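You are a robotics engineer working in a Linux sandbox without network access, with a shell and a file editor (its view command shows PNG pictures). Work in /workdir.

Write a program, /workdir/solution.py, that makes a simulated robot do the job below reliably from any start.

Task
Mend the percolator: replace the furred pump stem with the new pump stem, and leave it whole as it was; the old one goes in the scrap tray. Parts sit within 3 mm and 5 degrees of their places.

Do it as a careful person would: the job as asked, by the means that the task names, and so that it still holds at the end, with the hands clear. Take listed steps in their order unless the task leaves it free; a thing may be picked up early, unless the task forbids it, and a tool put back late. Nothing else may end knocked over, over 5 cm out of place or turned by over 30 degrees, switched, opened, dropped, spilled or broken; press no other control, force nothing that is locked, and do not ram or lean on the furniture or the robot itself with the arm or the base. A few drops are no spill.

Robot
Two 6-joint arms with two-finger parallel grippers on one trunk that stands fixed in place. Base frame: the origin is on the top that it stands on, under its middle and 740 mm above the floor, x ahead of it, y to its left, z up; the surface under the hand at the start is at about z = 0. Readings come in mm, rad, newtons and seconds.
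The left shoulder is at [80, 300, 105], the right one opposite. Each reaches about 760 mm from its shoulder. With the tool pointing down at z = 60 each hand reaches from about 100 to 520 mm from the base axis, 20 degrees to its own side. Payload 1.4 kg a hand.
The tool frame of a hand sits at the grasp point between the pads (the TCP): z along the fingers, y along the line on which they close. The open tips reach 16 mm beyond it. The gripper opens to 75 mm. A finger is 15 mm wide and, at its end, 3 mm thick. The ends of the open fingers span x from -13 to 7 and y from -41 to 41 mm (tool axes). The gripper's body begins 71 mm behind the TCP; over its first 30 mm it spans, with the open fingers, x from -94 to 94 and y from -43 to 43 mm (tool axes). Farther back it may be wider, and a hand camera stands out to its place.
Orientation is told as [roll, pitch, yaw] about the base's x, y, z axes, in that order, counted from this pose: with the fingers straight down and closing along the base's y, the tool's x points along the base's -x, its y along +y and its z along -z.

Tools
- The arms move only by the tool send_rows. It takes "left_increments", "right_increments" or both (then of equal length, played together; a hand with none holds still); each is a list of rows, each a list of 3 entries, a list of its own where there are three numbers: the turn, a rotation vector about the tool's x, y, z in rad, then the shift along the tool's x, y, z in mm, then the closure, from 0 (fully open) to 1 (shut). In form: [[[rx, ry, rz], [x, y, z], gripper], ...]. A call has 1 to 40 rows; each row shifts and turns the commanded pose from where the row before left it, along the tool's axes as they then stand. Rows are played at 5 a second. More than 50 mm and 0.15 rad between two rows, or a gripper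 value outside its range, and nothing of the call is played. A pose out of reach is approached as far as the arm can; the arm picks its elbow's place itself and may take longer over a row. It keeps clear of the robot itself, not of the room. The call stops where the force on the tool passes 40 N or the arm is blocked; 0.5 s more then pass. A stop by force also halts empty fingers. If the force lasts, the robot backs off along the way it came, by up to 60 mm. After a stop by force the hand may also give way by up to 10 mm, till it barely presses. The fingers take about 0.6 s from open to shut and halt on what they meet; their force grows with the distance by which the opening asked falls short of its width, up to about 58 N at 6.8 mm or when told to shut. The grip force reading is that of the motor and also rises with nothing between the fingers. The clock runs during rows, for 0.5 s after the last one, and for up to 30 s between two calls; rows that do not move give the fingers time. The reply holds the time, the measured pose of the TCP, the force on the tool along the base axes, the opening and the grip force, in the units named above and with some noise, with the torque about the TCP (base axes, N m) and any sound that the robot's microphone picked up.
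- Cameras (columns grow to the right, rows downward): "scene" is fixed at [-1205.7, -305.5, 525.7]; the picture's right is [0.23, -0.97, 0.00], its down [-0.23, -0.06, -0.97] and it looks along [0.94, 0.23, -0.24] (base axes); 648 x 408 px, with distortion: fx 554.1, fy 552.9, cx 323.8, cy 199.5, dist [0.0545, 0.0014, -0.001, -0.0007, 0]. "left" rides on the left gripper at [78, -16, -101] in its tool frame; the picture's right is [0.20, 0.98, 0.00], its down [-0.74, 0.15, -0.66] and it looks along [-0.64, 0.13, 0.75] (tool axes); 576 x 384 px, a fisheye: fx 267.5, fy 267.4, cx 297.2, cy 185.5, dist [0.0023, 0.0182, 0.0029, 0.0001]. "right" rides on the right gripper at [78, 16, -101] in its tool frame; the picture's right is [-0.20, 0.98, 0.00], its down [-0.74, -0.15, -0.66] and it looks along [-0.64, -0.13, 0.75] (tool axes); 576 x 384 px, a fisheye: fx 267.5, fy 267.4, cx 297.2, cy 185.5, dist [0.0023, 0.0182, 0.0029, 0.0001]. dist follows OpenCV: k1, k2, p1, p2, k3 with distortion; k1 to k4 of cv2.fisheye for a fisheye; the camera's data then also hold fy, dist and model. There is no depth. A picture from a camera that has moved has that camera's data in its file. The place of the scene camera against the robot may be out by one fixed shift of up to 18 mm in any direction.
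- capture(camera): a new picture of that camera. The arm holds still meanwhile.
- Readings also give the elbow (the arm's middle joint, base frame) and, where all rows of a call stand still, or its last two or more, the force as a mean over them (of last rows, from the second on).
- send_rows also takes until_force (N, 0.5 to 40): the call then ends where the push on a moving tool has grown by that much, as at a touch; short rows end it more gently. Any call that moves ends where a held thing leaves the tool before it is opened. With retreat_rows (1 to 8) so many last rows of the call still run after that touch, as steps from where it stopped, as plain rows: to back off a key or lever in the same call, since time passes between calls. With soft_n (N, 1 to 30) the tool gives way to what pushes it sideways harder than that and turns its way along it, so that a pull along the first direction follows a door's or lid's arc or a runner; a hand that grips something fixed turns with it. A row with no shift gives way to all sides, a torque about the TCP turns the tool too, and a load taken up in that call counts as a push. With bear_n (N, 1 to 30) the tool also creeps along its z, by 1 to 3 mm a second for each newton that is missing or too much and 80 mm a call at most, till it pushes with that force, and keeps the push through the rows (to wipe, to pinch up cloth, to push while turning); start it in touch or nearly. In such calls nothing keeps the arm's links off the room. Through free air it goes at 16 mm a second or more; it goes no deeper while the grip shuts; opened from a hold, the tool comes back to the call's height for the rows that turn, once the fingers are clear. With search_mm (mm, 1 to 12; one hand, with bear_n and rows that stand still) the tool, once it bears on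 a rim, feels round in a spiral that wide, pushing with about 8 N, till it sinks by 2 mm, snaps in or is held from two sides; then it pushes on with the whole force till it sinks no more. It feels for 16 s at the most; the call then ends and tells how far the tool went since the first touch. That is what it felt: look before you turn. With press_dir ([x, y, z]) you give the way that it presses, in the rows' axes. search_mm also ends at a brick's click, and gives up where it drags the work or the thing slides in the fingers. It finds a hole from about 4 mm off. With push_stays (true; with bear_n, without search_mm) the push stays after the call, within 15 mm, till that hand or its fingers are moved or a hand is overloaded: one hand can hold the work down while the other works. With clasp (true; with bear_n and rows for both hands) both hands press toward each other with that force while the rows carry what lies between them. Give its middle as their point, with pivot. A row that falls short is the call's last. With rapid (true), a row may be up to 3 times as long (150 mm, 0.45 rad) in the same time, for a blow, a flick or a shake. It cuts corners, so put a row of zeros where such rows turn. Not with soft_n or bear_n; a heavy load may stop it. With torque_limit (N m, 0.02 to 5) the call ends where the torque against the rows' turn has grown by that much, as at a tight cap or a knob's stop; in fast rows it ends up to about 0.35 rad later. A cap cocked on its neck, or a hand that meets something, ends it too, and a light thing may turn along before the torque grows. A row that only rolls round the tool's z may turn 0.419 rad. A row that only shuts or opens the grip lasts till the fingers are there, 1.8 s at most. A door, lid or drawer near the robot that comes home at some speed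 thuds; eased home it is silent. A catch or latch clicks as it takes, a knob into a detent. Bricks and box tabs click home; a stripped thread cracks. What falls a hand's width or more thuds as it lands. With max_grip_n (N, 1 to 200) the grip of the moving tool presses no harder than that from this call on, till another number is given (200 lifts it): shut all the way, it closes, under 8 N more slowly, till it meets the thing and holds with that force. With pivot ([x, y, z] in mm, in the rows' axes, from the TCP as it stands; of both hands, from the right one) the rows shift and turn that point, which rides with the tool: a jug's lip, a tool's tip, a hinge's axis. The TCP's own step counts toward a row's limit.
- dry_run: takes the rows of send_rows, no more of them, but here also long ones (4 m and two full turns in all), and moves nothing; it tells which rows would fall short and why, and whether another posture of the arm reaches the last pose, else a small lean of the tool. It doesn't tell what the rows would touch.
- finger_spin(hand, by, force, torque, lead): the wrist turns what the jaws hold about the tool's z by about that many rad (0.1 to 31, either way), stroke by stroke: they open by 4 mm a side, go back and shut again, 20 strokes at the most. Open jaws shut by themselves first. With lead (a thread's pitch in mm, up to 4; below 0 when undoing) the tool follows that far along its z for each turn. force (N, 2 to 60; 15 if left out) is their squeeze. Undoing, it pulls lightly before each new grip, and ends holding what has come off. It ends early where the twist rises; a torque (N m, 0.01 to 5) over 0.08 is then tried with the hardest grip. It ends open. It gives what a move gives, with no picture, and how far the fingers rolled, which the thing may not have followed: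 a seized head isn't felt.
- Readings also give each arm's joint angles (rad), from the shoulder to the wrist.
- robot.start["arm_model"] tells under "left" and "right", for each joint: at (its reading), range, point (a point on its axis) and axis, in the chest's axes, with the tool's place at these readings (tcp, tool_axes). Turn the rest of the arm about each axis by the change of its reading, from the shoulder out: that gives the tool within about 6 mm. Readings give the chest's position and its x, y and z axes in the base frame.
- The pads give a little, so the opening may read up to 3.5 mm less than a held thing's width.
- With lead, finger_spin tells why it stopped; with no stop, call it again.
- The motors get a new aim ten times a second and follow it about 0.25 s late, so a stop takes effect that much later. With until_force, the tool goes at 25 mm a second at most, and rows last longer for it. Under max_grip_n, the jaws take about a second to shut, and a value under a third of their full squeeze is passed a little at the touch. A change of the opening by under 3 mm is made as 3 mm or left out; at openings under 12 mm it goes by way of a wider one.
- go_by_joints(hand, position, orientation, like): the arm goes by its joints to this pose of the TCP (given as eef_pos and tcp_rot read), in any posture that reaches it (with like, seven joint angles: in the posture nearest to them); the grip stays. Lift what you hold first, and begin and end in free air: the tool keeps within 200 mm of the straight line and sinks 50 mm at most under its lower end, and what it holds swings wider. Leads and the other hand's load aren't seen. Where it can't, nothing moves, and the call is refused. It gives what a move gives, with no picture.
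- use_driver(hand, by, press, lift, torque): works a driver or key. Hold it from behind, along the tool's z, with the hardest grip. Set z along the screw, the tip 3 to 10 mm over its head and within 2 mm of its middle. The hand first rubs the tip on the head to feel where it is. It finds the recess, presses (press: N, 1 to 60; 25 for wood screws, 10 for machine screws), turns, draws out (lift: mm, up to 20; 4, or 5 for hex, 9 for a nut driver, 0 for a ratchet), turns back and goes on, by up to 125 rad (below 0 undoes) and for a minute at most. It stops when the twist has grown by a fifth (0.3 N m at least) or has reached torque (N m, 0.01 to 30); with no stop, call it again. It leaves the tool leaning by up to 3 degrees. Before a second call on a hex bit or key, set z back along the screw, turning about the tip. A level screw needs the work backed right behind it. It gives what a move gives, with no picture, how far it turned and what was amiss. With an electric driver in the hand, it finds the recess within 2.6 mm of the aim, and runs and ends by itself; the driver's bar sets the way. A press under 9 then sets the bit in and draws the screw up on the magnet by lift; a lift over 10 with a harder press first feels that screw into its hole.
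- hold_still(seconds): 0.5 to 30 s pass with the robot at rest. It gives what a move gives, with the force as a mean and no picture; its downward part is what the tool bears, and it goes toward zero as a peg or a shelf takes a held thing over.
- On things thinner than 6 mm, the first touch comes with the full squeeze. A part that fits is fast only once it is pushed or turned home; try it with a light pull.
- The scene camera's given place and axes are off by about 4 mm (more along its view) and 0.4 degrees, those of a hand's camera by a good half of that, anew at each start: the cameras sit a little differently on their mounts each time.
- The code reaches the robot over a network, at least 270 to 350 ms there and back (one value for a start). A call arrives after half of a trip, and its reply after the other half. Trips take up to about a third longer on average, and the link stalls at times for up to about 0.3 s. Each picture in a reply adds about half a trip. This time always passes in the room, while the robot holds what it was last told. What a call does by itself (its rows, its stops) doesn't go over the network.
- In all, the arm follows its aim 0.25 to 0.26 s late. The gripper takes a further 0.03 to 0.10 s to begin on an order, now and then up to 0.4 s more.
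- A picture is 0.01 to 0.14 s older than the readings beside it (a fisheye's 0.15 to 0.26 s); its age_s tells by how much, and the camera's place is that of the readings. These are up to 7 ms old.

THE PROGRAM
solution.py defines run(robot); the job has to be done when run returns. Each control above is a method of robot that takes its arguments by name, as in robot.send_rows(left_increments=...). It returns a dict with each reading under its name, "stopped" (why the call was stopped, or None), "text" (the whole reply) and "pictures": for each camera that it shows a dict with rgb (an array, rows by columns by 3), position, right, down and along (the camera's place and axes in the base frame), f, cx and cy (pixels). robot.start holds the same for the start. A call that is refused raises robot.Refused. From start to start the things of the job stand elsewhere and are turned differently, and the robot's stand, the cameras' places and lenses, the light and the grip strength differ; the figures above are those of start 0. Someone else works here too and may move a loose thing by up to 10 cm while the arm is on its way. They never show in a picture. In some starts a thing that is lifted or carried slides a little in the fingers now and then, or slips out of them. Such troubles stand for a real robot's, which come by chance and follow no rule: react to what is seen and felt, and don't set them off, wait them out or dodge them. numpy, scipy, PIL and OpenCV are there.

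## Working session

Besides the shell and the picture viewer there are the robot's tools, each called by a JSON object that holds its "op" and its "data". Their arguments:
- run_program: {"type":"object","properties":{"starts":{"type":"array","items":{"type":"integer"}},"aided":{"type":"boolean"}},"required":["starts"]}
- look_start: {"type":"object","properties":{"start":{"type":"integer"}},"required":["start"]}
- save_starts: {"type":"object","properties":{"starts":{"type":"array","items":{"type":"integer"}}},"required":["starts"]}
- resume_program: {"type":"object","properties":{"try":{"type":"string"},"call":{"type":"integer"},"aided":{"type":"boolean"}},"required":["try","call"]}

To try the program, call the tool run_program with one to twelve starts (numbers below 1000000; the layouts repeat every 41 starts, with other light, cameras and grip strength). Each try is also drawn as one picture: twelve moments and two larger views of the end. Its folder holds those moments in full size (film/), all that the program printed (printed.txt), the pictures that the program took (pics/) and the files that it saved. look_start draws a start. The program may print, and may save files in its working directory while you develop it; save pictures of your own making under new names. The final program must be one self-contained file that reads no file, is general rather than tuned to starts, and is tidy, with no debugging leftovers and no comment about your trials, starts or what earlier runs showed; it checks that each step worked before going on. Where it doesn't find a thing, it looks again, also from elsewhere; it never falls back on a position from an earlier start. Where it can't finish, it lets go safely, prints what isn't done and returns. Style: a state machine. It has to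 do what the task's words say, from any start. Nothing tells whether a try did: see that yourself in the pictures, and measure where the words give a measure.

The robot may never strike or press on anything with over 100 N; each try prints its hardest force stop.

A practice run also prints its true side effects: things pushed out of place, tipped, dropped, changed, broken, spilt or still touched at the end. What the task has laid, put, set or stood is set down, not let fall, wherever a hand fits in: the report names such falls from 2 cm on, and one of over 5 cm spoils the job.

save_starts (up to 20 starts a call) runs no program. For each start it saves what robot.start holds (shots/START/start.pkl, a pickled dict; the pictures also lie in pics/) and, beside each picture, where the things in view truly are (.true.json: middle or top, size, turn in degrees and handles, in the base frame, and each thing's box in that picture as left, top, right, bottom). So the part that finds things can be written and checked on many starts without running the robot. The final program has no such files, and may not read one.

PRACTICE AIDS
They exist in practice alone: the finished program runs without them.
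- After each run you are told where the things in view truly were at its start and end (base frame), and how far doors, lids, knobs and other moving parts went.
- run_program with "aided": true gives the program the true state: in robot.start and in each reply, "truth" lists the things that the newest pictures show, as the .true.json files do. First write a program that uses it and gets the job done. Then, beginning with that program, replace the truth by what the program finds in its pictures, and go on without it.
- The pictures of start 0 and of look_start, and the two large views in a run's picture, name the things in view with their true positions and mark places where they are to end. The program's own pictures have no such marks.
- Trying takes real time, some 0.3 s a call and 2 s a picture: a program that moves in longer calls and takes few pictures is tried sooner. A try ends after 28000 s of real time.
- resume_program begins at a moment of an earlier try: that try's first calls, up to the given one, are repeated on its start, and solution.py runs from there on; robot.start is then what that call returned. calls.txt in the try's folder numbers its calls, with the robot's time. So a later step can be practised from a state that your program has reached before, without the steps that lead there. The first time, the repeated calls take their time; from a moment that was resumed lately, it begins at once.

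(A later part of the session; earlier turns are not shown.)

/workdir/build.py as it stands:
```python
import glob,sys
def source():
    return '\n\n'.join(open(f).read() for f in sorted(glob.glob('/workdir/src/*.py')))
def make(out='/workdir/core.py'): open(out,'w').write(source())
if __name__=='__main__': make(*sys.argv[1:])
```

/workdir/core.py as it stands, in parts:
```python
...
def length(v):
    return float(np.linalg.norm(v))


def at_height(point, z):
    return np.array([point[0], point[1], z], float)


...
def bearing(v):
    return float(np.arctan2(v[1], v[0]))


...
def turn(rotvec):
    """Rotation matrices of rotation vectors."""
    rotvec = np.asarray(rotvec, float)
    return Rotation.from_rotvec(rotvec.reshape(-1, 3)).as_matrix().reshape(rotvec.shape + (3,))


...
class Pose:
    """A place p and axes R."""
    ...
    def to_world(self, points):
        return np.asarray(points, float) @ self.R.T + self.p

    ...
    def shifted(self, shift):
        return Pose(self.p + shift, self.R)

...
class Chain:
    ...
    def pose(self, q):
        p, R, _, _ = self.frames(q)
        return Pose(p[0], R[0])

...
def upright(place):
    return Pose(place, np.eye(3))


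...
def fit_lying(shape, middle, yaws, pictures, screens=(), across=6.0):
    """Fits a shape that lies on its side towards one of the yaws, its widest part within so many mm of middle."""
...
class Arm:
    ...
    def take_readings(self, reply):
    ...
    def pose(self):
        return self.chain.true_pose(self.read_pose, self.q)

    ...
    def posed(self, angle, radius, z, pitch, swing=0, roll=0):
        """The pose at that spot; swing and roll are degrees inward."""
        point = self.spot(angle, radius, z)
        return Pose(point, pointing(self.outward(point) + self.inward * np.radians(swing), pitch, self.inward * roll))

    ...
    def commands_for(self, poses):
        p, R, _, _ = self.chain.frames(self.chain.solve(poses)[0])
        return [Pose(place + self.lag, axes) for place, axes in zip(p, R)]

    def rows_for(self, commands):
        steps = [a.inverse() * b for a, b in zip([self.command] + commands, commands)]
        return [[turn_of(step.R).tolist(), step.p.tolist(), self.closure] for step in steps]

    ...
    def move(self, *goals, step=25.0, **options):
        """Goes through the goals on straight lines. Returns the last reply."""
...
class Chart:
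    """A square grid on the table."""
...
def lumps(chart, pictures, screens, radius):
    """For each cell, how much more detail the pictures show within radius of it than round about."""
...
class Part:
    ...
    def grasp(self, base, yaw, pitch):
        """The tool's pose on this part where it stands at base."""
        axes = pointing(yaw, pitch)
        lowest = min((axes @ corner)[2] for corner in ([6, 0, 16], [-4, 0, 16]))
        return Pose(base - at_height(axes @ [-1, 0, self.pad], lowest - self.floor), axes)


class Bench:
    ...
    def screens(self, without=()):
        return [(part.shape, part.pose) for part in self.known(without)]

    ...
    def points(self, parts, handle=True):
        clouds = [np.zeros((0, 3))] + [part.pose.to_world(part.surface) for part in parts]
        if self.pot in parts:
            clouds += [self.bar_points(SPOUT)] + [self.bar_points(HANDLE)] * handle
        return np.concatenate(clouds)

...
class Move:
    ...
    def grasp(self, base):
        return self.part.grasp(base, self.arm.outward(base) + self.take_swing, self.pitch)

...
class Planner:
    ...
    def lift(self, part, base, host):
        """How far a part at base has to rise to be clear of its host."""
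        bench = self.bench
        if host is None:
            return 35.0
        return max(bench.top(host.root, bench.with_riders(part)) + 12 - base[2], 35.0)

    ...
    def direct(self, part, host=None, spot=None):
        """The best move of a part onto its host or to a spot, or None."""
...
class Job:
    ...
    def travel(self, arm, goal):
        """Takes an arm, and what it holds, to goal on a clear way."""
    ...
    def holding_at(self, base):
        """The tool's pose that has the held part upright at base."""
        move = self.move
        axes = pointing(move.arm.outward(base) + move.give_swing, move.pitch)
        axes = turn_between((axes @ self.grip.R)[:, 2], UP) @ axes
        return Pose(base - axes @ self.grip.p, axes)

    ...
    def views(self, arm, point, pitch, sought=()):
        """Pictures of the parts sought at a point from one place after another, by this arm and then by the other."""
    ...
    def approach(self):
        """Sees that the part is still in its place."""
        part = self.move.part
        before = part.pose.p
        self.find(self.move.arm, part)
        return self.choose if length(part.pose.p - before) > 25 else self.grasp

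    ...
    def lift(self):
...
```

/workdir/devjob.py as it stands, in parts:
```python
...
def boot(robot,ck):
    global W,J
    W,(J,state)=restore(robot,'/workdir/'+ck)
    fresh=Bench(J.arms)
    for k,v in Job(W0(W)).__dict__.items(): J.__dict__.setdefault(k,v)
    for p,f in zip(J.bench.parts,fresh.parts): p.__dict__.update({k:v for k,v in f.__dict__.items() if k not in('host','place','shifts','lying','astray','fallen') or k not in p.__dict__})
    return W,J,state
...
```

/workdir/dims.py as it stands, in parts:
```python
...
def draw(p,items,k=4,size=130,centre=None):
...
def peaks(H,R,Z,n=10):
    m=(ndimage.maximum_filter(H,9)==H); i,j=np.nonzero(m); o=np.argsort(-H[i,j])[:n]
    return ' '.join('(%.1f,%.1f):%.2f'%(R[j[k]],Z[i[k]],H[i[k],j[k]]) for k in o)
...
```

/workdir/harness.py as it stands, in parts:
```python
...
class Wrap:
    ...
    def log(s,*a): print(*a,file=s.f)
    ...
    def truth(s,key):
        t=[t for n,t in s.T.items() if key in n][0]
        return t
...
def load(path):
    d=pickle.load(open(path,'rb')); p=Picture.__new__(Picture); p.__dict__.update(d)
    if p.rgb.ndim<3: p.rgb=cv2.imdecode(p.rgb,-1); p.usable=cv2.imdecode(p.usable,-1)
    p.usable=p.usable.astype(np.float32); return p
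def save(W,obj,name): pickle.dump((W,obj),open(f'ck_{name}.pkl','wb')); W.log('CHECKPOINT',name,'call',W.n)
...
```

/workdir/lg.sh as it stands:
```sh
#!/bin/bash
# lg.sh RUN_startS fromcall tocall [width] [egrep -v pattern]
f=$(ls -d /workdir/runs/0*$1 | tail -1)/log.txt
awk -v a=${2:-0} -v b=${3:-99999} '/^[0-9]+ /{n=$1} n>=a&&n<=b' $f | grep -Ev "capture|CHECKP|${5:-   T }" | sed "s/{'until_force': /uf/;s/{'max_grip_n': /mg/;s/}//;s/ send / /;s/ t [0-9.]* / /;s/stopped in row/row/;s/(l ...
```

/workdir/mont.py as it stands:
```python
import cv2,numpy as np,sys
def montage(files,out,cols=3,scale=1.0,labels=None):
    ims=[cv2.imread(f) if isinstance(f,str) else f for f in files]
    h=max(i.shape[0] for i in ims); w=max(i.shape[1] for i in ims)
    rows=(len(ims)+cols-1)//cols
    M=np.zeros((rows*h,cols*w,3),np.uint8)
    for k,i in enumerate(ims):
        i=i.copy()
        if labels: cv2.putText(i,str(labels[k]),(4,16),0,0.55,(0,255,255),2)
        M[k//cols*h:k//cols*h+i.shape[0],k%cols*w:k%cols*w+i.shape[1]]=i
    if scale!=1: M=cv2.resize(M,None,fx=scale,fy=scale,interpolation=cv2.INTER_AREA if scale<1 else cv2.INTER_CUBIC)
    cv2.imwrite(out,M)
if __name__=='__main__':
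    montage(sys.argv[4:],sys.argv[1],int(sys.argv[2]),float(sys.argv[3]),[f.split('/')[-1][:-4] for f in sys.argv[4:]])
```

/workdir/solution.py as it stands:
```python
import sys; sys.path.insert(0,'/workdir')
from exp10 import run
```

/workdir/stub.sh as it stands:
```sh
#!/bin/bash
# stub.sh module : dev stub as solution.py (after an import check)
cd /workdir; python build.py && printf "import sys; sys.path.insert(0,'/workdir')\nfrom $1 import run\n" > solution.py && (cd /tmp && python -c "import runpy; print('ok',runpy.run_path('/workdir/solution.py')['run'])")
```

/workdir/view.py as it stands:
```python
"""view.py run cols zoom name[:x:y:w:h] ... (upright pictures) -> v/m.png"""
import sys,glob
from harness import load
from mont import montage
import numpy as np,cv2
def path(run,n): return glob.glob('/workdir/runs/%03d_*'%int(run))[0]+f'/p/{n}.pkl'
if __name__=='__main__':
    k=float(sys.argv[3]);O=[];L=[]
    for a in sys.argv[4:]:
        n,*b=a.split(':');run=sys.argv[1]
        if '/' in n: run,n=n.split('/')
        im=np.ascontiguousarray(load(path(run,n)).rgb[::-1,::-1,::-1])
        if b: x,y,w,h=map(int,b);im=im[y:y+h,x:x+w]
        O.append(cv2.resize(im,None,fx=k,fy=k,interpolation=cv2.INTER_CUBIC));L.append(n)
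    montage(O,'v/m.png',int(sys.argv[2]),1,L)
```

```bash
cd /workdir && ./stub.sh exp10 && cat harness.py vf.py
```

```text
ok <function run at 0x7f33c179c5e0>
"""dev only: logging wrapper, picture dumps, checkpoints"""
import pickle,copyreg,os,time,numpy as np,json
import core
from core import *
np.set_printoptions(suppress=True,linewidth=200,precision=1)
def _state(self):
    return {k:v for k,v in self.__dict__.items() if k not in('tones','slopes','hues','edges')}
Picture.__getstate__=_state
class Wrap:
    def __init__(s,robot): s.bind(robot); s.n=0; s.last=0; s.T={}; s.t=0; s.upd(robot.start)
    def bind(s,robot): s.r=robot; s.start=robot.start; s.Refused=robot.Refused; s.f=open('log.txt','a',buffering=1)
    def __getstate__(s): return {'n':s.n,'T':s.T,'t':s.t,'last':s.last}
    def __setstate__(s,d): s.__dict__.update(d)
    def log(s,*a): print(*a,file=s.f)
    def upd(s,r):
        for t in r.get('truth') or []: s.T[t['name']]=t
    def truth(s,key):
        t=[t for n,t in s.T.items() if key in n][0]
        return t
    def base(s,key):
        t=s.truth(key); return np.array([t['centre'][0],t['centre'][1],t['foot_top_z'][0]])
    def pt(s):
        s.log('   T',' | '.join('%s %s %s t%s'%(n.split()[0][:5]+n.split()[-1][:4],t['centre'][:2],t['foot_top_z'],t['tilt']) for n,t in s.T.items() if 'centre' in t and not any(k in n for k in('leaflet','can'))))
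    def call(s,name,**kw):
        r=getattr(s.r,name)(**kw); s.n+=1; s.upd(r)
        if name in('capture',): s.log(s.n,'capture',kw['camera']); return r
        if name=='dry_run': s.log(s.n,'dry',r['text'][:300].replace('\n',' / ')); return r
        extra=[l for l in r['text'].split('\n') if not l.startswith(('left_','right_','chest','time_s','stops so far','left joints','right joints'))]
        s.t=r['time_s']
        for h in('left','right'):
            if h+'_increments' in kw or kw.get('hand')==h:
                s.log(s.n,name[:4],h[0],len(kw.get(h+'_increments',[])),{k:v for k,v in kw.items() if 'incr' not in k} or '','t',r['time_s'],r[h+'_eef_pos'],'F',r[h+'_contact_force'],'w',r[h+'_width'],r[h+'_grip_force'],*[e.replace('the force on the tool changed by as much as was asked; the commanded pose now lies on the row\'s line, as far along as the tool got','TOUCH')[:200] for e in extra])
        return r
    def __getattr__(s,name):
        if name in('send_rows','capture','dry_run','hold_still','go_by_joints'): return lambda **kw: s.call(name,**kw)
def dump(p,name):
    d=_state(p).copy(); a=d.pop('arm'); d['side']=a.side; d['width']=a.width; d['T']=dict(a.robot.T); d['usable']=cv2.imencode('.png',d['usable'].astype(np.uint8))[1]; d['rgb']=cv2.imencode('.png',d['rgb'])[1]
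    os.makedirs('p',exist_ok=True); pickle.dump(d,open(f'p/{name}.pkl','wb'))
def load(path):
    d=pickle.load(open(path,'rb')); p=Picture.__new__(Picture); p.__dict__.update(d)
    if p.rgb.ndim<3: p.rgb=cv2.imdecode(p.rgb,-1); p.usable=cv2.imdecode(p.usable,-1)
    p.usable=p.usable.astype(np.float32); return p
def save(W,obj,name): pickle.dump((W,obj),open(f'ck_{name}.pkl','wb')); W.log('CHECKPOINT',name,'call',W.n)
def restore(robot,path):
    W,obj=pickle.load(open(path,'rb')); W.bind(robot); return W,obj
"""vf.py RUN_startS cols zoom size call[:SHAPE] ... : pictures with the fits made on them -> v/m.png (zoom 0: whole picture)"""
import sys,glob,core
from dims import *
def fits(d):
    F=[];f=open(d+'/fits.pkl','rb')
    while True:
        try: F.append(pickle.load(f))
        except EOFError: return F
def rundir(r): return sorted(glob.glob('/workdir/runs/0*'+r))[-1]
if __name__=='__main__':
    k=float(sys.argv[3]);size=int(sys.argv[4]);O=[];L=[]
    for a in sys.argv[5:]:
        d=rundir(sys.argv[1])
        if '/' in a: r,a=a.split('/'); d=rundir(r)
        n,*w=a.split(':');p=load(f'{d}/p/{n}.pkl')
        items=[(getattr(core,s),pose) for c,_,s,pose,q in fits(d) if c==int(n)] if 'raw' not in w else []
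        if not size or not items:
            im=cv2.resize(np.ascontiguousarray(p.rgb[:,:,::-1]),None,fx=k,fy=k,interpolation=cv2.INTER_CUBIC)
            for i,(sh,pose) in enumerate(items):
                for u in p.project(pose.to_world(visible_edges(sh,pose,p,[])[0])): cv2.circle(im,tuple(((u+.5)*k*8-4).astype(int).tolist()),6,[(0,0,255),(0,255,255),(255,0,255)][i%3],-1,cv2.LINE_AA,3)
            im=np.ascontiguousarray(im[::-1,::-1])
            if size: c=np.array(im.shape[1::-1])*[.5,.68]; x,y=(c-size*k/2).astype(int); y=min(y,im.shape[0]-int(size*k)); im=im[y:y+int(size*k),x:x+int(size*k)]
            O.append(im)
        else:
            if w: items.sort(key=lambda it:it[0] is not getattr(core,w[0]))
            O.append(draw(p,items,int(k),size))
        L.append(a)
    montage(O,'v/m.png',int(sys.argv[2]),1,L)
```

{"op": "resume_program", "data": {"try": "031_start18", "call": 126, "aided": true}}

```text
start 18: the program ran to its end; ended at 356 s after 32 calls; force stops 0; side effects: none; picture: runs/032_start18/film.png
truly, at the start (base frame, mm): percolator pot middle [312.0, 83.0, 63.0], turned -102.0 degrees; new pump stem middle [198.0, -86.0, 69.0], turned -137.0 degrees; percolator lid middle [314.0, 89.0, 143.0], turned -102.0 degrees; perc scrap top [400.0, -300.0, 4.0], turned -90.0 degrees; scrap tray middle [400.0, -300.0, 14.0], turned -90.0 degrees; percolator leaflet middle [579.0, 174.0, 133.0], turned -86.0 degrees; coffee can middle [720.0, -500.0, 70.0], turned -100.0 degrees
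truly, at the end (base frame, mm): percolator pot middle [308.0, 85.0, 63.0], turned -101.0 degrees; new pump stem middle [198.0, -86.0, 69.0], turned -137.0 degrees; basket spring middle [350.0, 185.0, 7.0], turned -109.0 degrees; grounds basket middle [338.0, 318.0, 20.0], turned -61.0 degrees; spreader plate middle [401.0, 481.0, 8.0], turned -39.0 degrees; percolator lid middle [259.0, 491.0, 24.0], turned -18.0 degrees; furred pump stem middle [103.0, -80.0, 69.0], turned -145.0 degrees; perc scrap top [400.0, -300.0, 4.0], turned -90.0 degrees; percolator leaflet middle [579.0, 174.0, 133.0], turned -86.0 degrees; scrap tray middle [400.0, -300.0, 14.0], turned -90.0 degrees
```

```bash
cd /workdir && cut -c1-260 runs/032_start18/log.txt | tail -30; ls runs/032_start18/p
```

```text
   fit_stan STEM [100.9 -77.8   2.5] lean [0.2 2. ] q 0.83 err [-2.1  2.2  2.5] tilt 0
   OFF furred stem [5.9 1.6 0. ]
138 send l 16 {'until_force': 8} t 309.1 [95.3, -87.8, 179.5] F [0.3, 1.3, -0.6] w 12.4 16.5
139 capture left
140 send l 21  t 314.8 [232.3, 224.2, 180.8] F [0.0, -0.1, -0.1] w 12.4 16.7
141 send l 2  t 316.3 [231.8, 224.1, 180.7] F [-0.6, -0.1, -0.6] w 75.0 0.2 heard: thud, thud
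143 send l 5  t 322.0 [194.8, 256.2, 190.9] F [-0.6, -0.1, -1.1] w 75.0 0.0
144 capture left
RES {'name': 'basket spring', 'centre': [350.0, 185.0, 7.0], 'size': [14.0, 14.0, 16.0], 'yaw': -109.0, 'tilt': 90, 'foot_top_z': [-3.0, 16.0]}
CHECKPOINT 144 call 144
145 send l 4  t 324.2 [270.1, 227.3, 190.8] F [-0.3, 1.0, -1.1] w 75.0 0.1
146 capture left
RES 146 {'name': 'basket spring', 'centre': [350.0, 185.0, 7.0], 'size': [14.0, 14.0, 16.0], 'yaw': -109.0, 'tilt': 90, 'foot_top_z': [-3.0, 16.0]}
147 send l 6  t 326.6 [272.8, 306.5, 190.4] F [0.7, 0.5, 0.2] w 75.0 0.0
148 capture left
RES 148 {'name': 'basket spring', 'centre': [350.0, 185.0, 7.0], 'size': [14.0, 14.0, 16.0], 'yaw': -109.0, 'tilt': 90, 'foot_top_z': [-3.0, 16.0]}
149 send l 11  t 330.1 [206.7, 168.3, 193.0] F [0.4, 0.0, -1.5] w 75.0 0.0
150 capture left
RES 150 {'name': 'basket spring', 'centre': [350.0, 185.0, 7.0], 'size': [14.0, 14.0, 16.0], 'yaw': -109.0, 'tilt': 90, 'foot_top_z': [-3.0, 16.0]}
151 send l 27  t 336.7 [240.6, 542.8, 227.6] F [-0.3, -0.3, 0.2] w 75.0 0.0
152 send r 40  t 345.7 [423.8, -52.1, 199.6] F [-1.4, -1.0, -1.3] w 75.0 0.0
153 send r 13  t 349.1 [286.8, 130.3, 191.2] F [-0.7, -2.3, -1.7] w 75.0 0.1
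154 capture right
RES 154 {'name': 'basket spring', 'centre': [350.0, 185.0, 7.0], 'size': [14.0, 14.0, 16.0], 'yaw': -109.0, 'tilt': 90, 'foot_top_z': [-3.0, 16.0]}
155 send r 7  t 351.7 [209.4, 90.8, 218.3] F [-0.2, -0.8, -0.8] w 75.0 0.1
156 capture right
RES 156 {'name': 'basket spring', 'centre': [350.0, 185.0, 7.0], 'size': [14.0, 14.0, 16.0], 'yaw': -109.0, 'tilt': 90, 'foot_top_z': [-3.0, 16.0]}
157 send r 11  t 355.3 [370.6, 44.7, 187.8] F [1.0, 1.6, 0.7] w 75.0 0.1
158 capture right
RES 158 {'name': 'basket spring', 'centre': [350.0, 185.0, 7.0], 'size': [14.0, 14.0, 16.0], 'yaw': -109.0, 'tilt': 90, 'foot_top_z': [-3.0, 16.0]}
129.pkl
131.pkl
133.pkl
137.pkl
139.pkl
144.pkl
146.pkl
148.pkl
150.pkl
154.pkl
156.pkl
158.pkl
```

```bash
cd /workdir && python vf.py 32_start18 3 1 0 144:raw 146:raw 148:raw 150:raw 154:raw 158:raw
```

```text
(no output)
```

View /workdir/v/m.png

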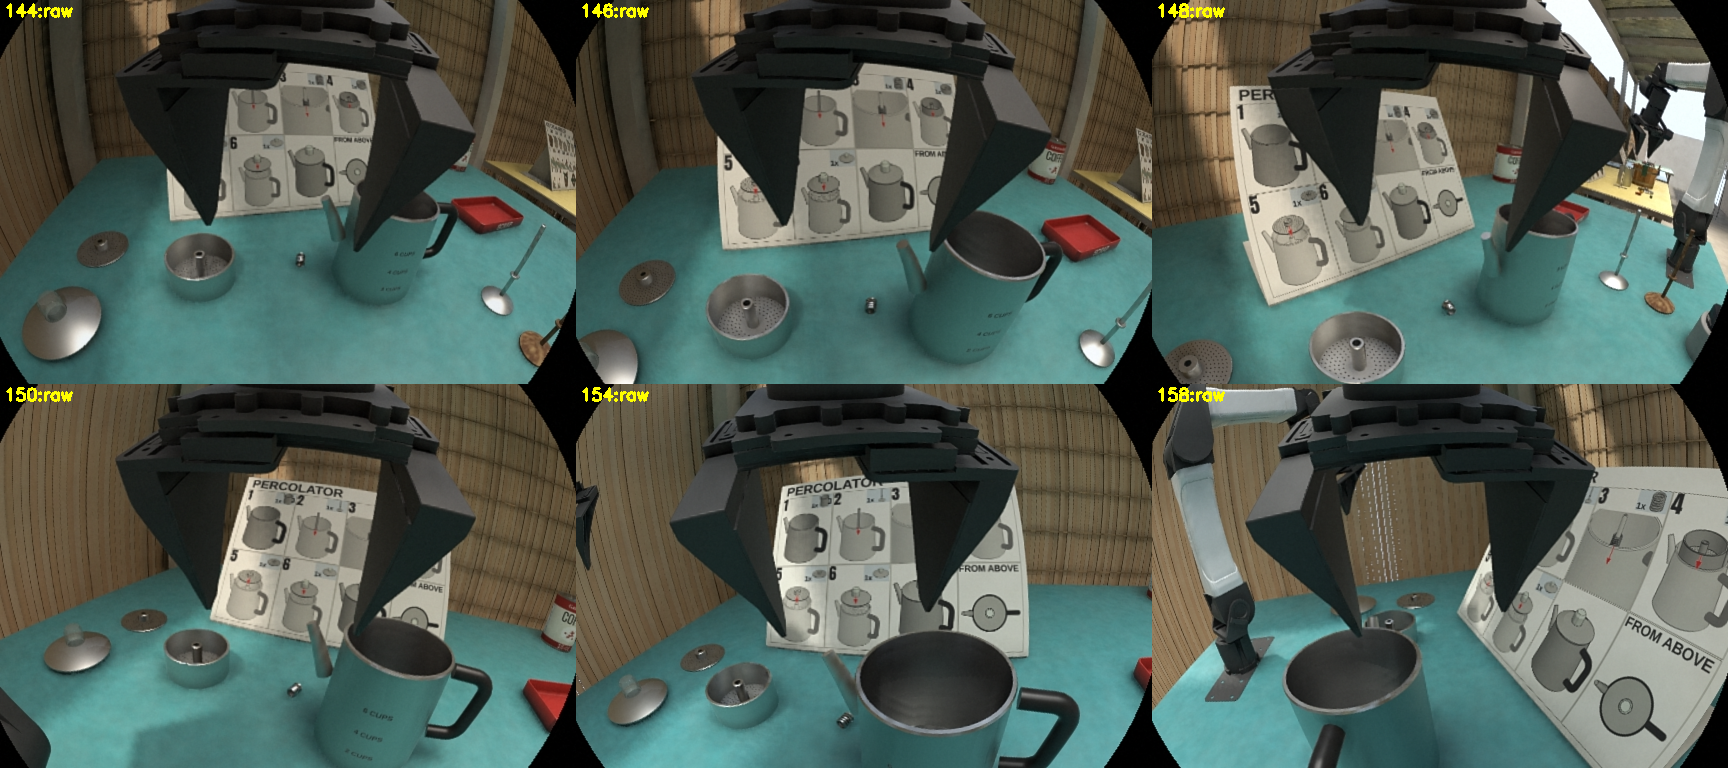

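```bash
cd /workdir && for f in runs/0*/log.txt; do awk -v f=$f '/^== (approach|reach_handle)/{n++; m=$0} /^== /{s=$2} /left the tool|isn.t in the hand/{print f, n, s, substr(m,1,70)}' $f; done | cut -c1-170; cat t_lie.py | head -30; cat dims.py | head -40
```

```text
runs/012_start6/log.txt   
runs/024_start13/log.txt 9 align == approach call 285 left spreader plate -> new stem pitch 30 swings [
runs/025_start7/log.txt 1 set_down == reach_handle call 44 left lid -> [258.  490.9   0. ] pitch 25 swing
runs/027_start19/log.txt 6 align == approach call 145 left spring -> new stem pitch 35 swings [0. 0.]
runs/027_start24/log.txt 8 align == approach call 205 left basket -> new stem pitch 30 swings [0. 0.]
runs/027_start25/log.txt 2 set_down == approach call 75 left spreader plate -> [395.5 478.3   0. ] pitch 3
runs/027_start29/log.txt 3 set_down == approach call 79 left spreader plate -> [395.5 478.4   0. ] pitch 3
runs/027_start31/log.txt 2 grasp == approach call 72 left spreader plate -> [417.  430.1   0. ] pitch 3
runs/027_start31/log.txt 3 grasp == approach call 85 left spreader plate -> [417.  430.1   0. ] pitch 3
runs/031_start27/log.txt 11 align == approach call 268 left lid -> pot pitch 25 swings [0. 0.]
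runs/031_start32/log.txt 1 set_down == reach_handle call 44 left lid -> [257.8 491.2   0. ] pitch 25 swing
runs/031_start33/log.txt 2 set_down == approach call 70 left spreader plate -> [395.6 478.4   0. ] pitch 3
runs/031_start33/log.txt 5 align == approach call 124 left spring -> new stem pitch 35 swings [0. 0.]
from dims import *
import glob
O=[];L=[]
for n in (179,181,183):
    p=load(f'runs/027_start19/p/{n}.pkl'); u=p.project(np.array([90,153,7.])); print(n,u,length(p.camera.p-[90,153,7]))
    im=np.ascontiguousarray(p.rgb[:,:,::-1]); cv2.circle(im,tuple(u.astype(int).tolist()),22,(0,0,255),1); O.append(im[::-1,::-1].copy()); L.append(str(n))
montage(O,'v/m.png',3,1,L)
from harness import *
from view import path
from mont import montage
def P(run,*names): return [load(path(run,n)) for n in names]
def tb(p,key):
    t=[t for n,t in p.T.items() if key in n][0]; return np.array([*t['centre'][:2],t['foot_top_z'][0]],float)
def draw(p,items,k=4,size=130,centre=None):
    im=p.rgb[:,:,::-1]; sh,pose=items[0]
    c=p.project(pose.to_world([0,0,sh.height/2]) if centre is None else centre)
    x0=int(np.clip(c[0]-size/2,0,576-size));y0=int(np.clip(c[1]-size/2,0,384-size))
    im=cv2.resize(np.ascontiguousarray(im[y0:y0+size,x0:x0+size]),None,fx=k,fy=k,interpolation=cv2.INTER_CUBIC)
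    for i,(sh,pose) in enumerate(items):
        pts,_=visible_edges(sh,pose,p,[it for j,it in enumerate(items) if j!=i])
        for u in p.project(pose.to_world(pts)): cv2.circle(im,tuple(((u-[x0,y0]+.5)*k*8-4).astype(int).tolist()),8,[(0,0,255),(0,255,255),(255,0,255),(0,255,0)][i%4],-1,cv2.LINE_AA,3)
    return np.ascontiguousarray(im[::-1,::-1])
def heat(pics,poses,R,Z,arc):
    H=np.zeros((len(Z),len(R)));N=H.copy()
    for p,pose in zip(pics,poses):
        a=bearing(pose.to_local(p.camera.p))+np.radians(arc)
        o=np.stack([np.cos(a),np.sin(a),0*a],1);d=np.stack([-np.sin(a),np.cos(a),0*a],1)
        pts=R[None,:,None,None]*o+Z[:,None,None,None]*UP
        s,u=edge_strength(p,*in_picture(p,pose.to_world(pts),np.broadcast_to(d@pose.R.T,pts.shape)))
        H+=(u*s/(s+6)).sum(2);N+=u.sum(2)
    return H/(N+1)
def peaks(H,R,Z,n=10):
    m=(ndimage.maximum_filter(H,9)==H); i,j=np.nonzero(m); o=np.argsort(-H[i,j])[:n]
    return ' '.join('(%.1f,%.1f):%.2f'%(R[j[k]],Z[i[k]],H[i[k],j[k]]) for k in o)
if __name__=='__main__':
    sets={'stemA':(Shape([(0,0),(30,0),(30,2),(3.5,13),(3.5,137)],[(30,2)],[(3.5,75,3.5,135)]),P(15,'A0','A1','A3'),'furred',0,(35,140)),
     'stemB':(Shape([(0,0),(30,0),(30,2),(3.5,13),(3.5,137)],[(30,2)],[(3.5,75,3.5,135)]),P(15,'B0','B1','B3'),'new pump',0,(35,140)),
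     'basket':(Shape([(0,0),(43.5,0),(43.5,40)],[(43.5,40)]),P(14,'bas_put','bas_put2','bas_put3'),'grounds',0,(50,45)),
     'spreader':(Shape([(0,0),(44,0),(44,2)],[(44,2)]),P(14,'spr_put','spr_put2','spr_put3'),'spreader',0,(50,20)),
     'lid':(Shape([(0,0),(54,0),(54,7)],[(54,7)]),P(14,'lid_put','lid_put2','lid_put3'),'lid',0,(60,50)),
     'pot':(Shape([(0,0),(58,0),(53.5,125)],[(53.5,125)]),P(15,'empty0','empty1','empty2','empty3','A0','A2','old_put3'),'percolator pot',1,(62,130))}
    O=[]
    for name,(sh,pics,key,ispot,(rm,zm)) in sets.items():
        g=tb(pics[-1],key)
        if ispot: g=g-6*heading(np.radians(-62))
        pose,q=fit_shape(sh,upright(g),pics,reaches=(6,4,3,2,1.5,1.5))
        each=[fit_shape(sh,pose,[p],spread=(1,1,.3,.002,.002))[0] for p in pics]
```

```bash
cd /workdir && cat > t_lie.py <<'E'
from dims import *
import time
W,(J,_)=pickle.load(open('runs/032_start18/ck_144.pkl','rb'))
B=J.bench
scr=B.screens([B.spring])
O=[];L=[]
for n in (144,146,148,150,154,156):
    p=load(f'runs/032_start18/p/{n}.pkl'); tp=np.array([350,185,7.])
    t=time.time(); ch=Chart([230,230],380,3.0); sc=lumps(ch,[p],scr,8); pk=ch.peaks(sc,4,25)
    val=lambda q:sc[tuple(np.round((q-ch.points[0,0])[:2]/3).astype(int))]
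    print(n,round(length(p.camera.p-tp)),[(q[:2].round().tolist(),round(float(val(q)),2)) for q in pk],round(time.time()-t,1))
    t=time.time(); pose,q=fit_lying(SPRING,at_height(tp,0),np.radians(np.arange(0,180,12)),[p],scr)
    print('   ',pose.to_world([0,0,8]),np.degrees(bearing(pose.R[:,2])),q,round(time.time()-t,1))
    O.append(draw(p,[(SPRING,pose)],8,44)); L.append(str(n))
montage(O,'v/m.png',3,1,L)
E
python t_lie.py
```

```text
144 372 [([344.0, 188.0], 0.56), ([113.0, -43.0], 0.36), ([389.0, 473.0], 0.36), ([524.0, 188.0], 0.36)] 0.1
    [344.8 187.1   6.1] 160.32200084071476 0.7435897435897436 0.1
146 315 [([347.0, 185.0], 0.6), ([392.0, 470.0], 0.39), ([518.0, 188.0], 0.37), ([305.0, -37.0], 0.37)] 0.1
    [346.6 185.    5.3] 158.82348399294904 0.7435897435897436 0.1
148 342 [([347.0, 188.0], 0.58), ([521.0, 176.0], 0.37), ([554.0, -19.0], 0.35), ([551.0, 47.0], 0.35)] 0.1
    [346.5 188.5   5.8] 165.2958492196663 0.5641025641025641 0.1
150 345 [([344.0, 185.0], 0.59), ([359.0, 440.0], 0.37), ([323.0, -1.0], 0.33), ([389.0, 470.0], 0.29)] 0.1
    [344.4 184.8   6.2] 163.82230356460738 0.7692307692307693 0.1
154 308 [([344.0, 182.0], 0.6), ([368.0, 434.0], 0.37), ([560.0, 5.0], 0.36), ([317.0, 11.0], 0.35)] 0.1
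    [347.6 182.6   5.7] 160.47960468736662 0.6666666666666666 0.1
156 391 [([344.0, 182.0], 0.58), ([563.0, 17.0], 0.39), ([365.0, 440.0], 0.31), ([488.0, -31.0], 0.29)] 0.1
    [346.6 182.3   6.9] 157.59402904859334 0.7105263157894737 0.1
```

View /workdir/v/m.png

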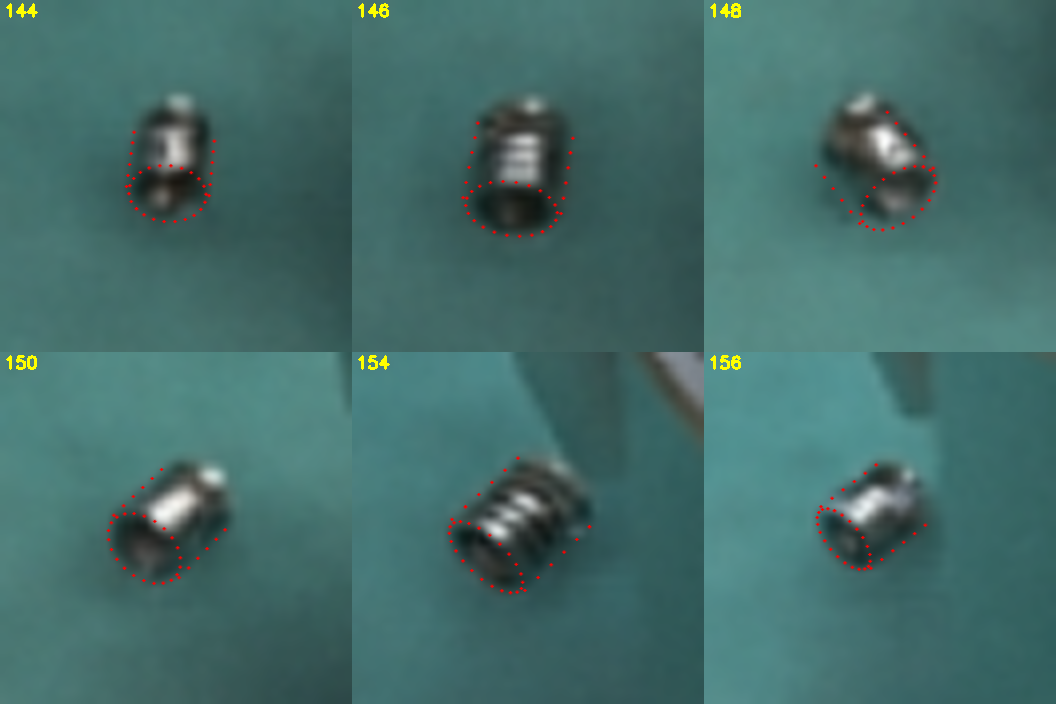

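```bash
cd /workdir && grep -E "^== (approach|reach_handle)|CHECKPOINT" runs/031_start18/log.txt | cut -c1-120 | head -40
cat > exp11.py <<'E'
"""drops the stem under way"""
from harness import *
import devjob
def run(robot):
    conf=json.load(open('/workdir/conf.json'))
    W,J,state=devjob.boot(robot,conf['ck'])
    for a in J.arms: a.rest=a.posed(-52,300,220,25)
    B=J.bench; part=B.new
    for z,tilt,speed in conf['drops']:
        J.move=J.planner.direct(part,B.pot); move=J.move; arm=move.arm
        J.approach(); J.grasp(); J.lift()
        d=np.array([*conf['drop'],z]); goal=J.holding_at(d); goal=Pose(goal.p,goal.R@turn([0,np.radians(tilt),0]))
        J.travel(arm,goal.shifted([0,-3*speed,0]))
        cs=arm.commands_for([goal.shifted([0,k*speed,0]) for k in range(-2,4)])
        rows=arm.rows_for(cs)
        for r in rows[1:]: r[2]=0.0
        arm.take_readings(W.send_rows(**{arm.side+'_increments':rows})); arm.command=cs[-1]; arm.closure=0.0; arm.aim=arm.pose
        part.place=upright(at_height(d,0)); J.grip=None
        arm.robot.hold_still(seconds=3)
        next(J.views(arm,part.place.p,25)); t=W.truth('new pump'); W.log('RES',z,tilt,speed,t,W.truth('spring'))
        part.place=upright(at_height(t['centre'],0))
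        if t['tilt']>30: break
    save(W,(J,'choose'),f'{W.n}')
    for p in J.views(arm,part.place.p,25,[part]): W.log('RES',W.n,W.truth('new pump'))
E
./stub.sh exp11
```

```text
CHECKPOINT 44 call 44
CHECKPOINT 44 call 44
== reach_handle call 44 left lid -> [257.9 490.8   0. ] pitch 25 swings [0. 0.]
CHECKPOINT 71 call 71
== approach call 71 left spreader plate -> [395.6 478.2   0. ] pitch 30 swings [0. 0.]
CHECKPOINT 89 call 89
== approach call 89 left basket -> [334.4 319.    0. ] pitch 30 swings [0. 0.]
CHECKPOINT 109 call 109
== approach call 109 left furred stem -> [ 99.8 -78.1   0. ] pitch 35 swings [0. 0.]
CHECKPOINT 126 call 126
== approach call 126 left spring -> new stem pitch 35 swings [0. 0.]
CHECKPOINT 138 call 138
CHECKPOINT 152 call 152
CHECKPOINT 173 call 173
== approach call 173 left new stem -> pot pitch 35 swings [0. 0.]
CHECKPOINT 183 call 183
CHECKPOINT 196 call 196
== approach call 196 left basket -> new stem pitch 30 swings [0. 0.]
CHECKPOINT 205 call 205
CHECKPOINT 221 call 221
== approach call 221 left spreader plate -> new stem pitch 30 swings [0. 0.]
CHECKPOINT 234 call 234
CHECKPOINT 250 call 250
== approach call 250 left lid -> pot pitch 25 swings [0. 0.]
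CHECKPOINT 260 call 260
CHECKPOINT 278 call 278
== approach call 278 right furred stem -> [ 402. -304.    4.] pitch 30 swings [0. 0.]
CHECKPOINT 298 call 298
ok <function run at 0x7f5662f9c5e0>
```

```bash
cd /workdir && echo '{"ck":"runs/031_start18/ck_173.pkl","drop":[215,215],"drops":[[60,0,25],[140,0,25],[145,8,30],[145,-12,30],[145,25,30],[145,-40,30]]}' > conf.json
```

```text
(no output)
```

{"op": "resume_program", "data": {"try": "031_start18", "call": 173, "aided": true}}

```text
start 18: the program ran to its end; ended at 423 s after 32 calls; force stops 0; side effects: none; picture: runs/033_start18/film.png
truly, at the start (base frame, mm): percolator pot middle [312.0, 83.0, 63.0], turned -102.0 degrees; new pump stem middle [198.0, -86.0, 69.0], turned -137.0 degrees; percolator lid middle [314.0, 89.0, 143.0], turned -102.0 degrees; perc scrap top [400.0, -300.0, 4.0], turned -90.0 degrees; scrap tray middle [400.0, -300.0, 14.0], turned -90.0 degrees; percolator leaflet middle [579.0, 174.0, 133.0], turned -86.0 degrees; coffee can middle [720.0, -500.0, 70.0], turned -100.0 degrees
truly, at the end (base frame, mm): percolator pot middle [308.0, 85.0, 63.0], turned -101.0 degrees; new pump stem middle [288.0, 153.0, 62.0], turned -92.0 degrees; basket spring middle [284.0, 153.0, 58.0], turned -71.0 degrees; grounds basket middle [338.0, 318.0, 20.0], turned -61.0 degrees; spreader plate middle [401.0, 481.0, 8.0], turned -39.0 degrees; percolator lid middle [259.0, 491.0, 24.0], turned -18.0 degrees; furred pump stem middle [103.0, -80.0, 69.0], turned -145.0 degrees; perc scrap top [400.0, -300.0, 4.0], turned -90.0 degrees; scrap tray middle [400.0, -300.0, 14.0], turned -90.0 degrees; percolator leaflet middle [579.0, 174.0, 133.0], turned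 -86.0 degrees
```

```bash
cd /workdir && grep -E "RES|CHECK" runs/033_start18/log.txt | cut -c1-330; tail -5 runs/033_start18/printed.txt | cut -c1-300
```

```text
RES 60 0 25 {'name': 'new pump stem', 'centre': [288.0, 153.0, 62.0], 'size': [60.0, 60.0, 137.0], 'yaw': -92.0, 'tilt': 55, 'foot_top_z': [-6.0, 130.0]} {'name': 'basket spring', 'centre': [284.0, 153.0, 58.0], 'size': [14.0, 14.0, 16.0], 'yaw': -71.0, 'tilt': 55, 'foot_top_z': [46.0, 71.0]}
CHECKPOINT 191 call 191
RES 193 {'name': 'new pump stem', 'centre': [288.0, 153.0, 62.0], 'size': [60.0, 60.0, 137.0], 'yaw': -92.0, 'tilt': 55, 'foot_top_z': [-6.0, 130.0]}
RES 195 {'name': 'new pump stem', 'centre': [288.0, 153.0, 62.0], 'size': [60.0, 60.0, 137.0], 'yaw': -92.0, 'tilt': 55, 'foot_top_z': [-6.0, 130.0]}
RES 197 {'name': 'new pump stem', 'centre': [288.0, 153.0, 62.0], 'size': [60.0, 60.0, 137.0], 'yaw': -92.0, 'tilt': 55, 'foot_top_z': [-6.0, 130.0]}
RES 201 {'name': 'new pump stem', 'centre': [288.0, 153.0, 62.0], 'size': [60.0, 60.0, 137.0], 'yaw': -92.0, 'tilt': 55, 'foot_top_z': [-6.0, 130.0]}
RES 203 {'name': 'new pump stem', 'centre': [288.0, 153.0, 62.0], 'size': [60.0, 60.0, 137.0], 'yaw': -92.0, 'tilt': 55, 'foot_top_z': [-6.0, 130.0]}
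RES 205 {'name': 'new pump stem', 'centre': [288.0, 153.0, 62.0], 'size': [60.0, 60.0, 137.0], 'yaw': -92.0, 'tilt': 55, 'foot_top_z': [-6.0, 130.0]}
```

```bash
cd /workdir && ./lg.sh 33_start18 180 193 170 "zzz" ; python vf.py 33_start18 3 1 0 191:raw 193:raw 195:raw 197:raw 201:raw 205:raw
```

```text
180 l 8 uf5 [193.2,-97.4,131.2] F [0.1,0.3,-0.5] w 29.6 0.0
181 l 1  [193.9,-97.3,130.3] F [0.2,1.4,-1.0] w 29.6 0.0
182 l 1  [195.2,-98.0,132.1] F [0.2,0.5,0.1] w 29.6 0.0
183 l 1  [194.9,-96.9,130.7] F [0.3,-0.2,0.3] w 29.6 0.1
184 l 4 mg35 [195.1,-96.9,130.7] F [-0.7,0.3,0.5] w 5.7 36.2
185 l 6 uf8 [195.4,-96.6,164.6] F [-0.3,0.0,-0.4] w 5.7 35.5
   fit_held STEM [199.7 -84.1  34.8] lean [ 0.2 -0.7] q 0.89 err [-0.3  0.9  1.8] tilt 1
187 l 19  [213.9,131.1,187.6] F [0.2,-0.4,0.4] w 5.7 35.8
188 l 6  [215.0,290.7,184.1] F [-0.1,-0.5,-0.8] w 74.5 0.1
190 l 4  [185.6,244.6,190.5] F [0.2,0.3,0.6] w 74.5 0.1
RES 60 0 25 {'name': 'new pump stem','centre': [288.0,153.0,62.0],'size': [60.0,60.0,137.0],'yaw': -92.0,'tilt': 55,'foot_top_z': [-6.0,130.0] {'name': 'basket spring','c
192 l 4  [221.1,206.6,189.2] F [-0.1,0.0,-0.8] w 74.5 0.1
RES 193 {'name': 'new pump stem','centre': [288.0,153.0,62.0],'size': [60.0,60.0,137.0],'yaw': -92.0,'tilt': 55,'foot_top_z': [-6.0,130.0]
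```

View /workdir/v/m.png

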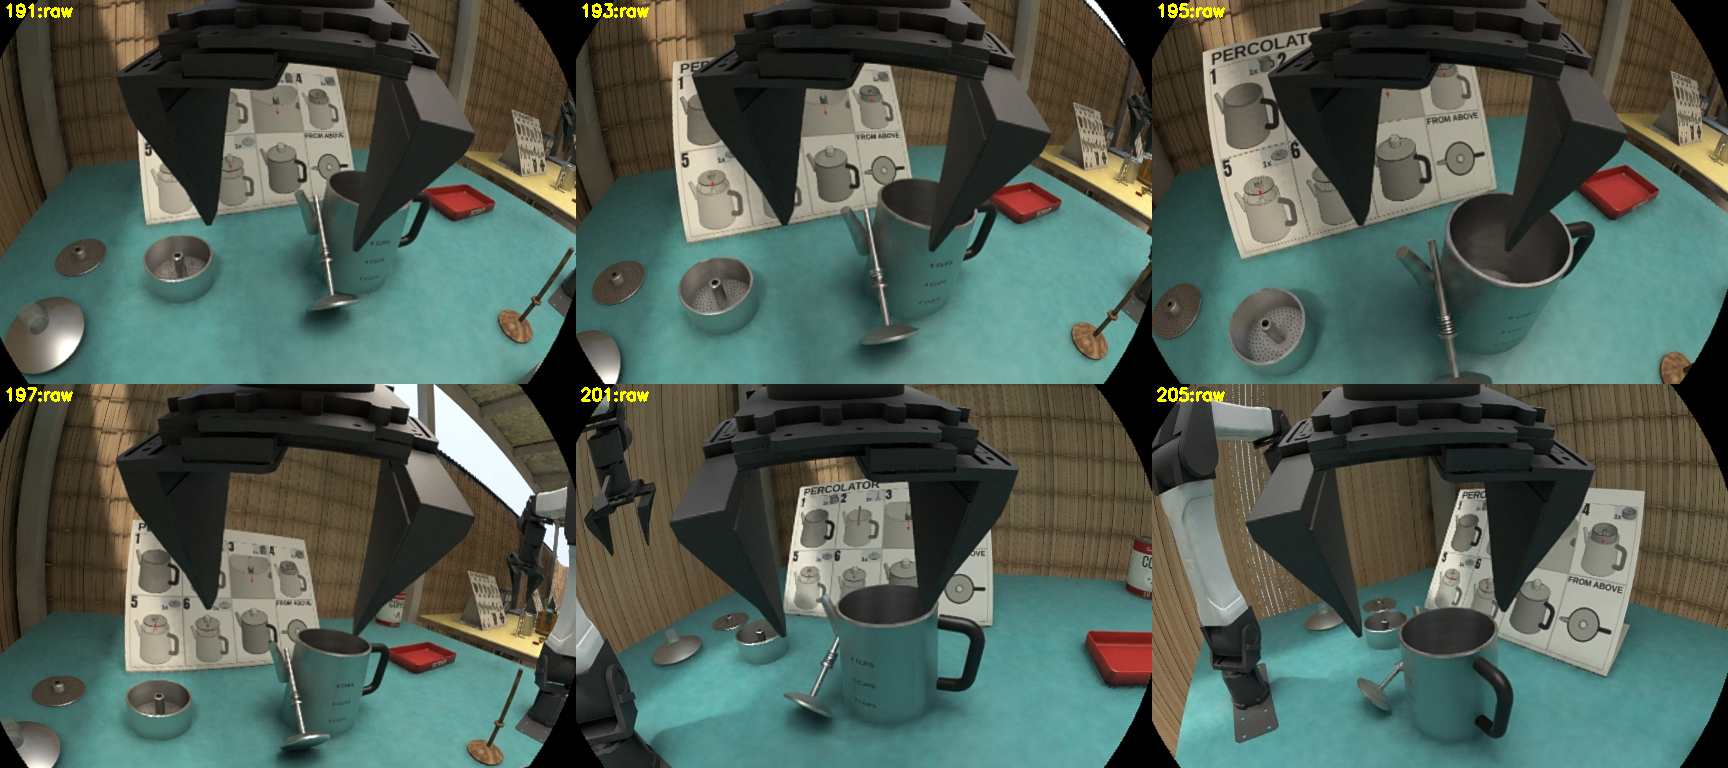

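```bash
cd /workdir && echo '{"ck":"runs/031_start18/ck_173.pkl","drop":[190,130],"drops":[[60,0,0],[140,0,0],[145,6,0],[145,-12,0],[100,25,0],[100,-50,0]]}' > conf.json
```

```text
(no output)
```

{"op": "resume_program", "data": {"try": "031_start18", "call": 173, "aided": true}}

```text
start 18: the program ran to its end; ended at 469 s after 55 calls; force stops 0; side effects: none; picture: runs/034_start18/film.png
truly, at the start (base frame, mm): percolator pot middle [312.0, 83.0, 63.0], turned -102.0 degrees; new pump stem middle [198.0, -86.0, 69.0], turned -137.0 degrees; percolator lid middle [314.0, 89.0, 143.0], turned -102.0 degrees; perc scrap top [400.0, -300.0, 4.0], turned -90.0 degrees; scrap tray middle [400.0, -300.0, 14.0], turned -90.0 degrees; percolator leaflet middle [579.0, 174.0, 133.0], turned -86.0 degrees; coffee can middle [720.0, -500.0, 70.0], turned -100.0 degrees
truly, at the end (base frame, mm): percolator pot middle [308.0, 85.0, 63.0], turned -101.0 degrees; new pump stem middle [169.0, 297.0, 17.0], turned -59.0 degrees; basket spring middle [194.0, 395.0, 8.0], turned 104.0 degrees; grounds basket middle [338.0, 318.0, 20.0], turned -61.0 degrees; spreader plate middle [401.0, 481.0, 8.0], turned -39.0 degrees; percolator lid middle [259.0, 491.0, 24.0], turned -18.0 degrees; furred pump stem middle [103.0, -80.0, 69.0], turned -145.0 degrees; perc scrap top [400.0, -300.0, 4.0], turned -90.0 degrees; percolator leaflet middle [579.0, 174.0, 133.0], turned -86.0 degrees
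```

```bash
cd /workdir && grep -E "RES|CHECK" runs/034_start18/log.txt | sed "s/'size'[^]]*], //g; s/'name': //g" | cut -c1-260; tail -5 runs/034_start18/printed.txt | cut -c1-300
```

```text
RES 60 0 0 {'new pump stem', 'centre': [192.0, 129.0, 69.0], 'yaw': -121.0, 'tilt': 0, 'foot_top_z': [0.0, 137.0]} {'basket spring', 'centre': [192.0, 129.0, 63.0], 'yaw': -138.0, 'tilt': 0, 'foot_top_z': [55.0, 71.0]}
RES 140 0 0 {'new pump stem', 'centre': [192.0, 123.0, 69.0], 'yaw': -106.0, 'tilt': 0, 'foot_top_z': [0.0, 137.0]} {'basket spring', 'centre': [192.0, 124.0, 63.0], 'yaw': -165.0, 'tilt': 0, 'foot_top_z': [55.0, 71.0]}
RES 145 6 0 {'new pump stem', 'centre': [169.0, 297.0, 17.0], 'yaw': -59.0, 'tilt': 101, 'foot_top_z': [-30.0, 64.0]} {'basket spring', 'centre': [194.0, 395.0, 8.0], 'yaw': 104.0, 'tilt': 180, 'foot_top_z': [0.0, 16.0]}
CHECKPOINT 220 call 220
RES 224 {'new pump stem', 'centre': [169.0, 297.0, 17.0], 'yaw': -59.0, 'tilt': 101, 'foot_top_z': [-30.0, 64.0]}
RES 226 {'new pump stem', 'centre': [169.0, 297.0, 17.0], 'yaw': -59.0, 'tilt': 101, 'foot_top_z': [-30.0, 64.0]}
RES 228 {'new pump stem', 'centre': [169.0, 297.0, 17.0], 'yaw': -59.0, 'tilt': 101, 'foot_top_z': [-30.0, 64.0]}
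```

```bash
cd /workdir && ls runs/034_start18/p | tr '\n' ' '; tail -12 runs/034_start18/log.txt | cut -c1-150; python vf.py 34_start18 2 1.4 0 220:raw 224:raw 226:raw 228:raw
```

```text
176.pkl 178.pkl 184.pkl 189.pkl 191.pkl 193.pkl 199.pkl 204.pkl 206.pkl 208.pkl 215.pkl 220.pkl 224.pkl 226.pkl 228.pkl CHECKPOINT 220 call 220
221 send l 30  t 450.8 [240.3, 543.2, 228.6] F [0.0, -0.2, -0.4] w 74.5 0.1
222 send r 40  t 459.8 [380.8, -25.4, 200.8] F [0.3, 0.5, 0.5] w 75.0 0.1
223 send r 16  t 463.8 [162.8, 158.3, 190.2] F [0.6, -0.4, 0.1] w 75.0 0.1
224 capture right
RES 224 {'name': 'new pump stem', 'centre': [169.0, 297.0, 17.0], 'size': [60.0, 60.0, 137.0], 'yaw': -59.0, 'tilt': 101, 'foot_top_z': [-30.0, 64.0]}
225 send r 4  t 465.8 [153.6, 88.5, 187.8] F [0.8, 1.9, 1.4] w 75.0 0.0
226 capture right
RES 226 {'name': 'new pump stem', 'centre': [169.0, 297.0, 17.0], 'size': [60.0, 60.0, 137.0], 'yaw': -59.0, 'tilt': 101, 'foot_top_z': [-30.0, 64.0]}
227 send r 8  t 468.7 [263.1, 104.9, 187.5] F [0.6, 0.9, 0.2] w 75.0 0.0
228 capture right
RES 228 {'name': 'new pump stem', 'centre': [169.0, 297.0, 17.0], 'size': [60.0, 60.0, 137.0], 'yaw': -59.0, 'tilt': 101, 'foot_top_z': [-30.0, 64.0]}
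```

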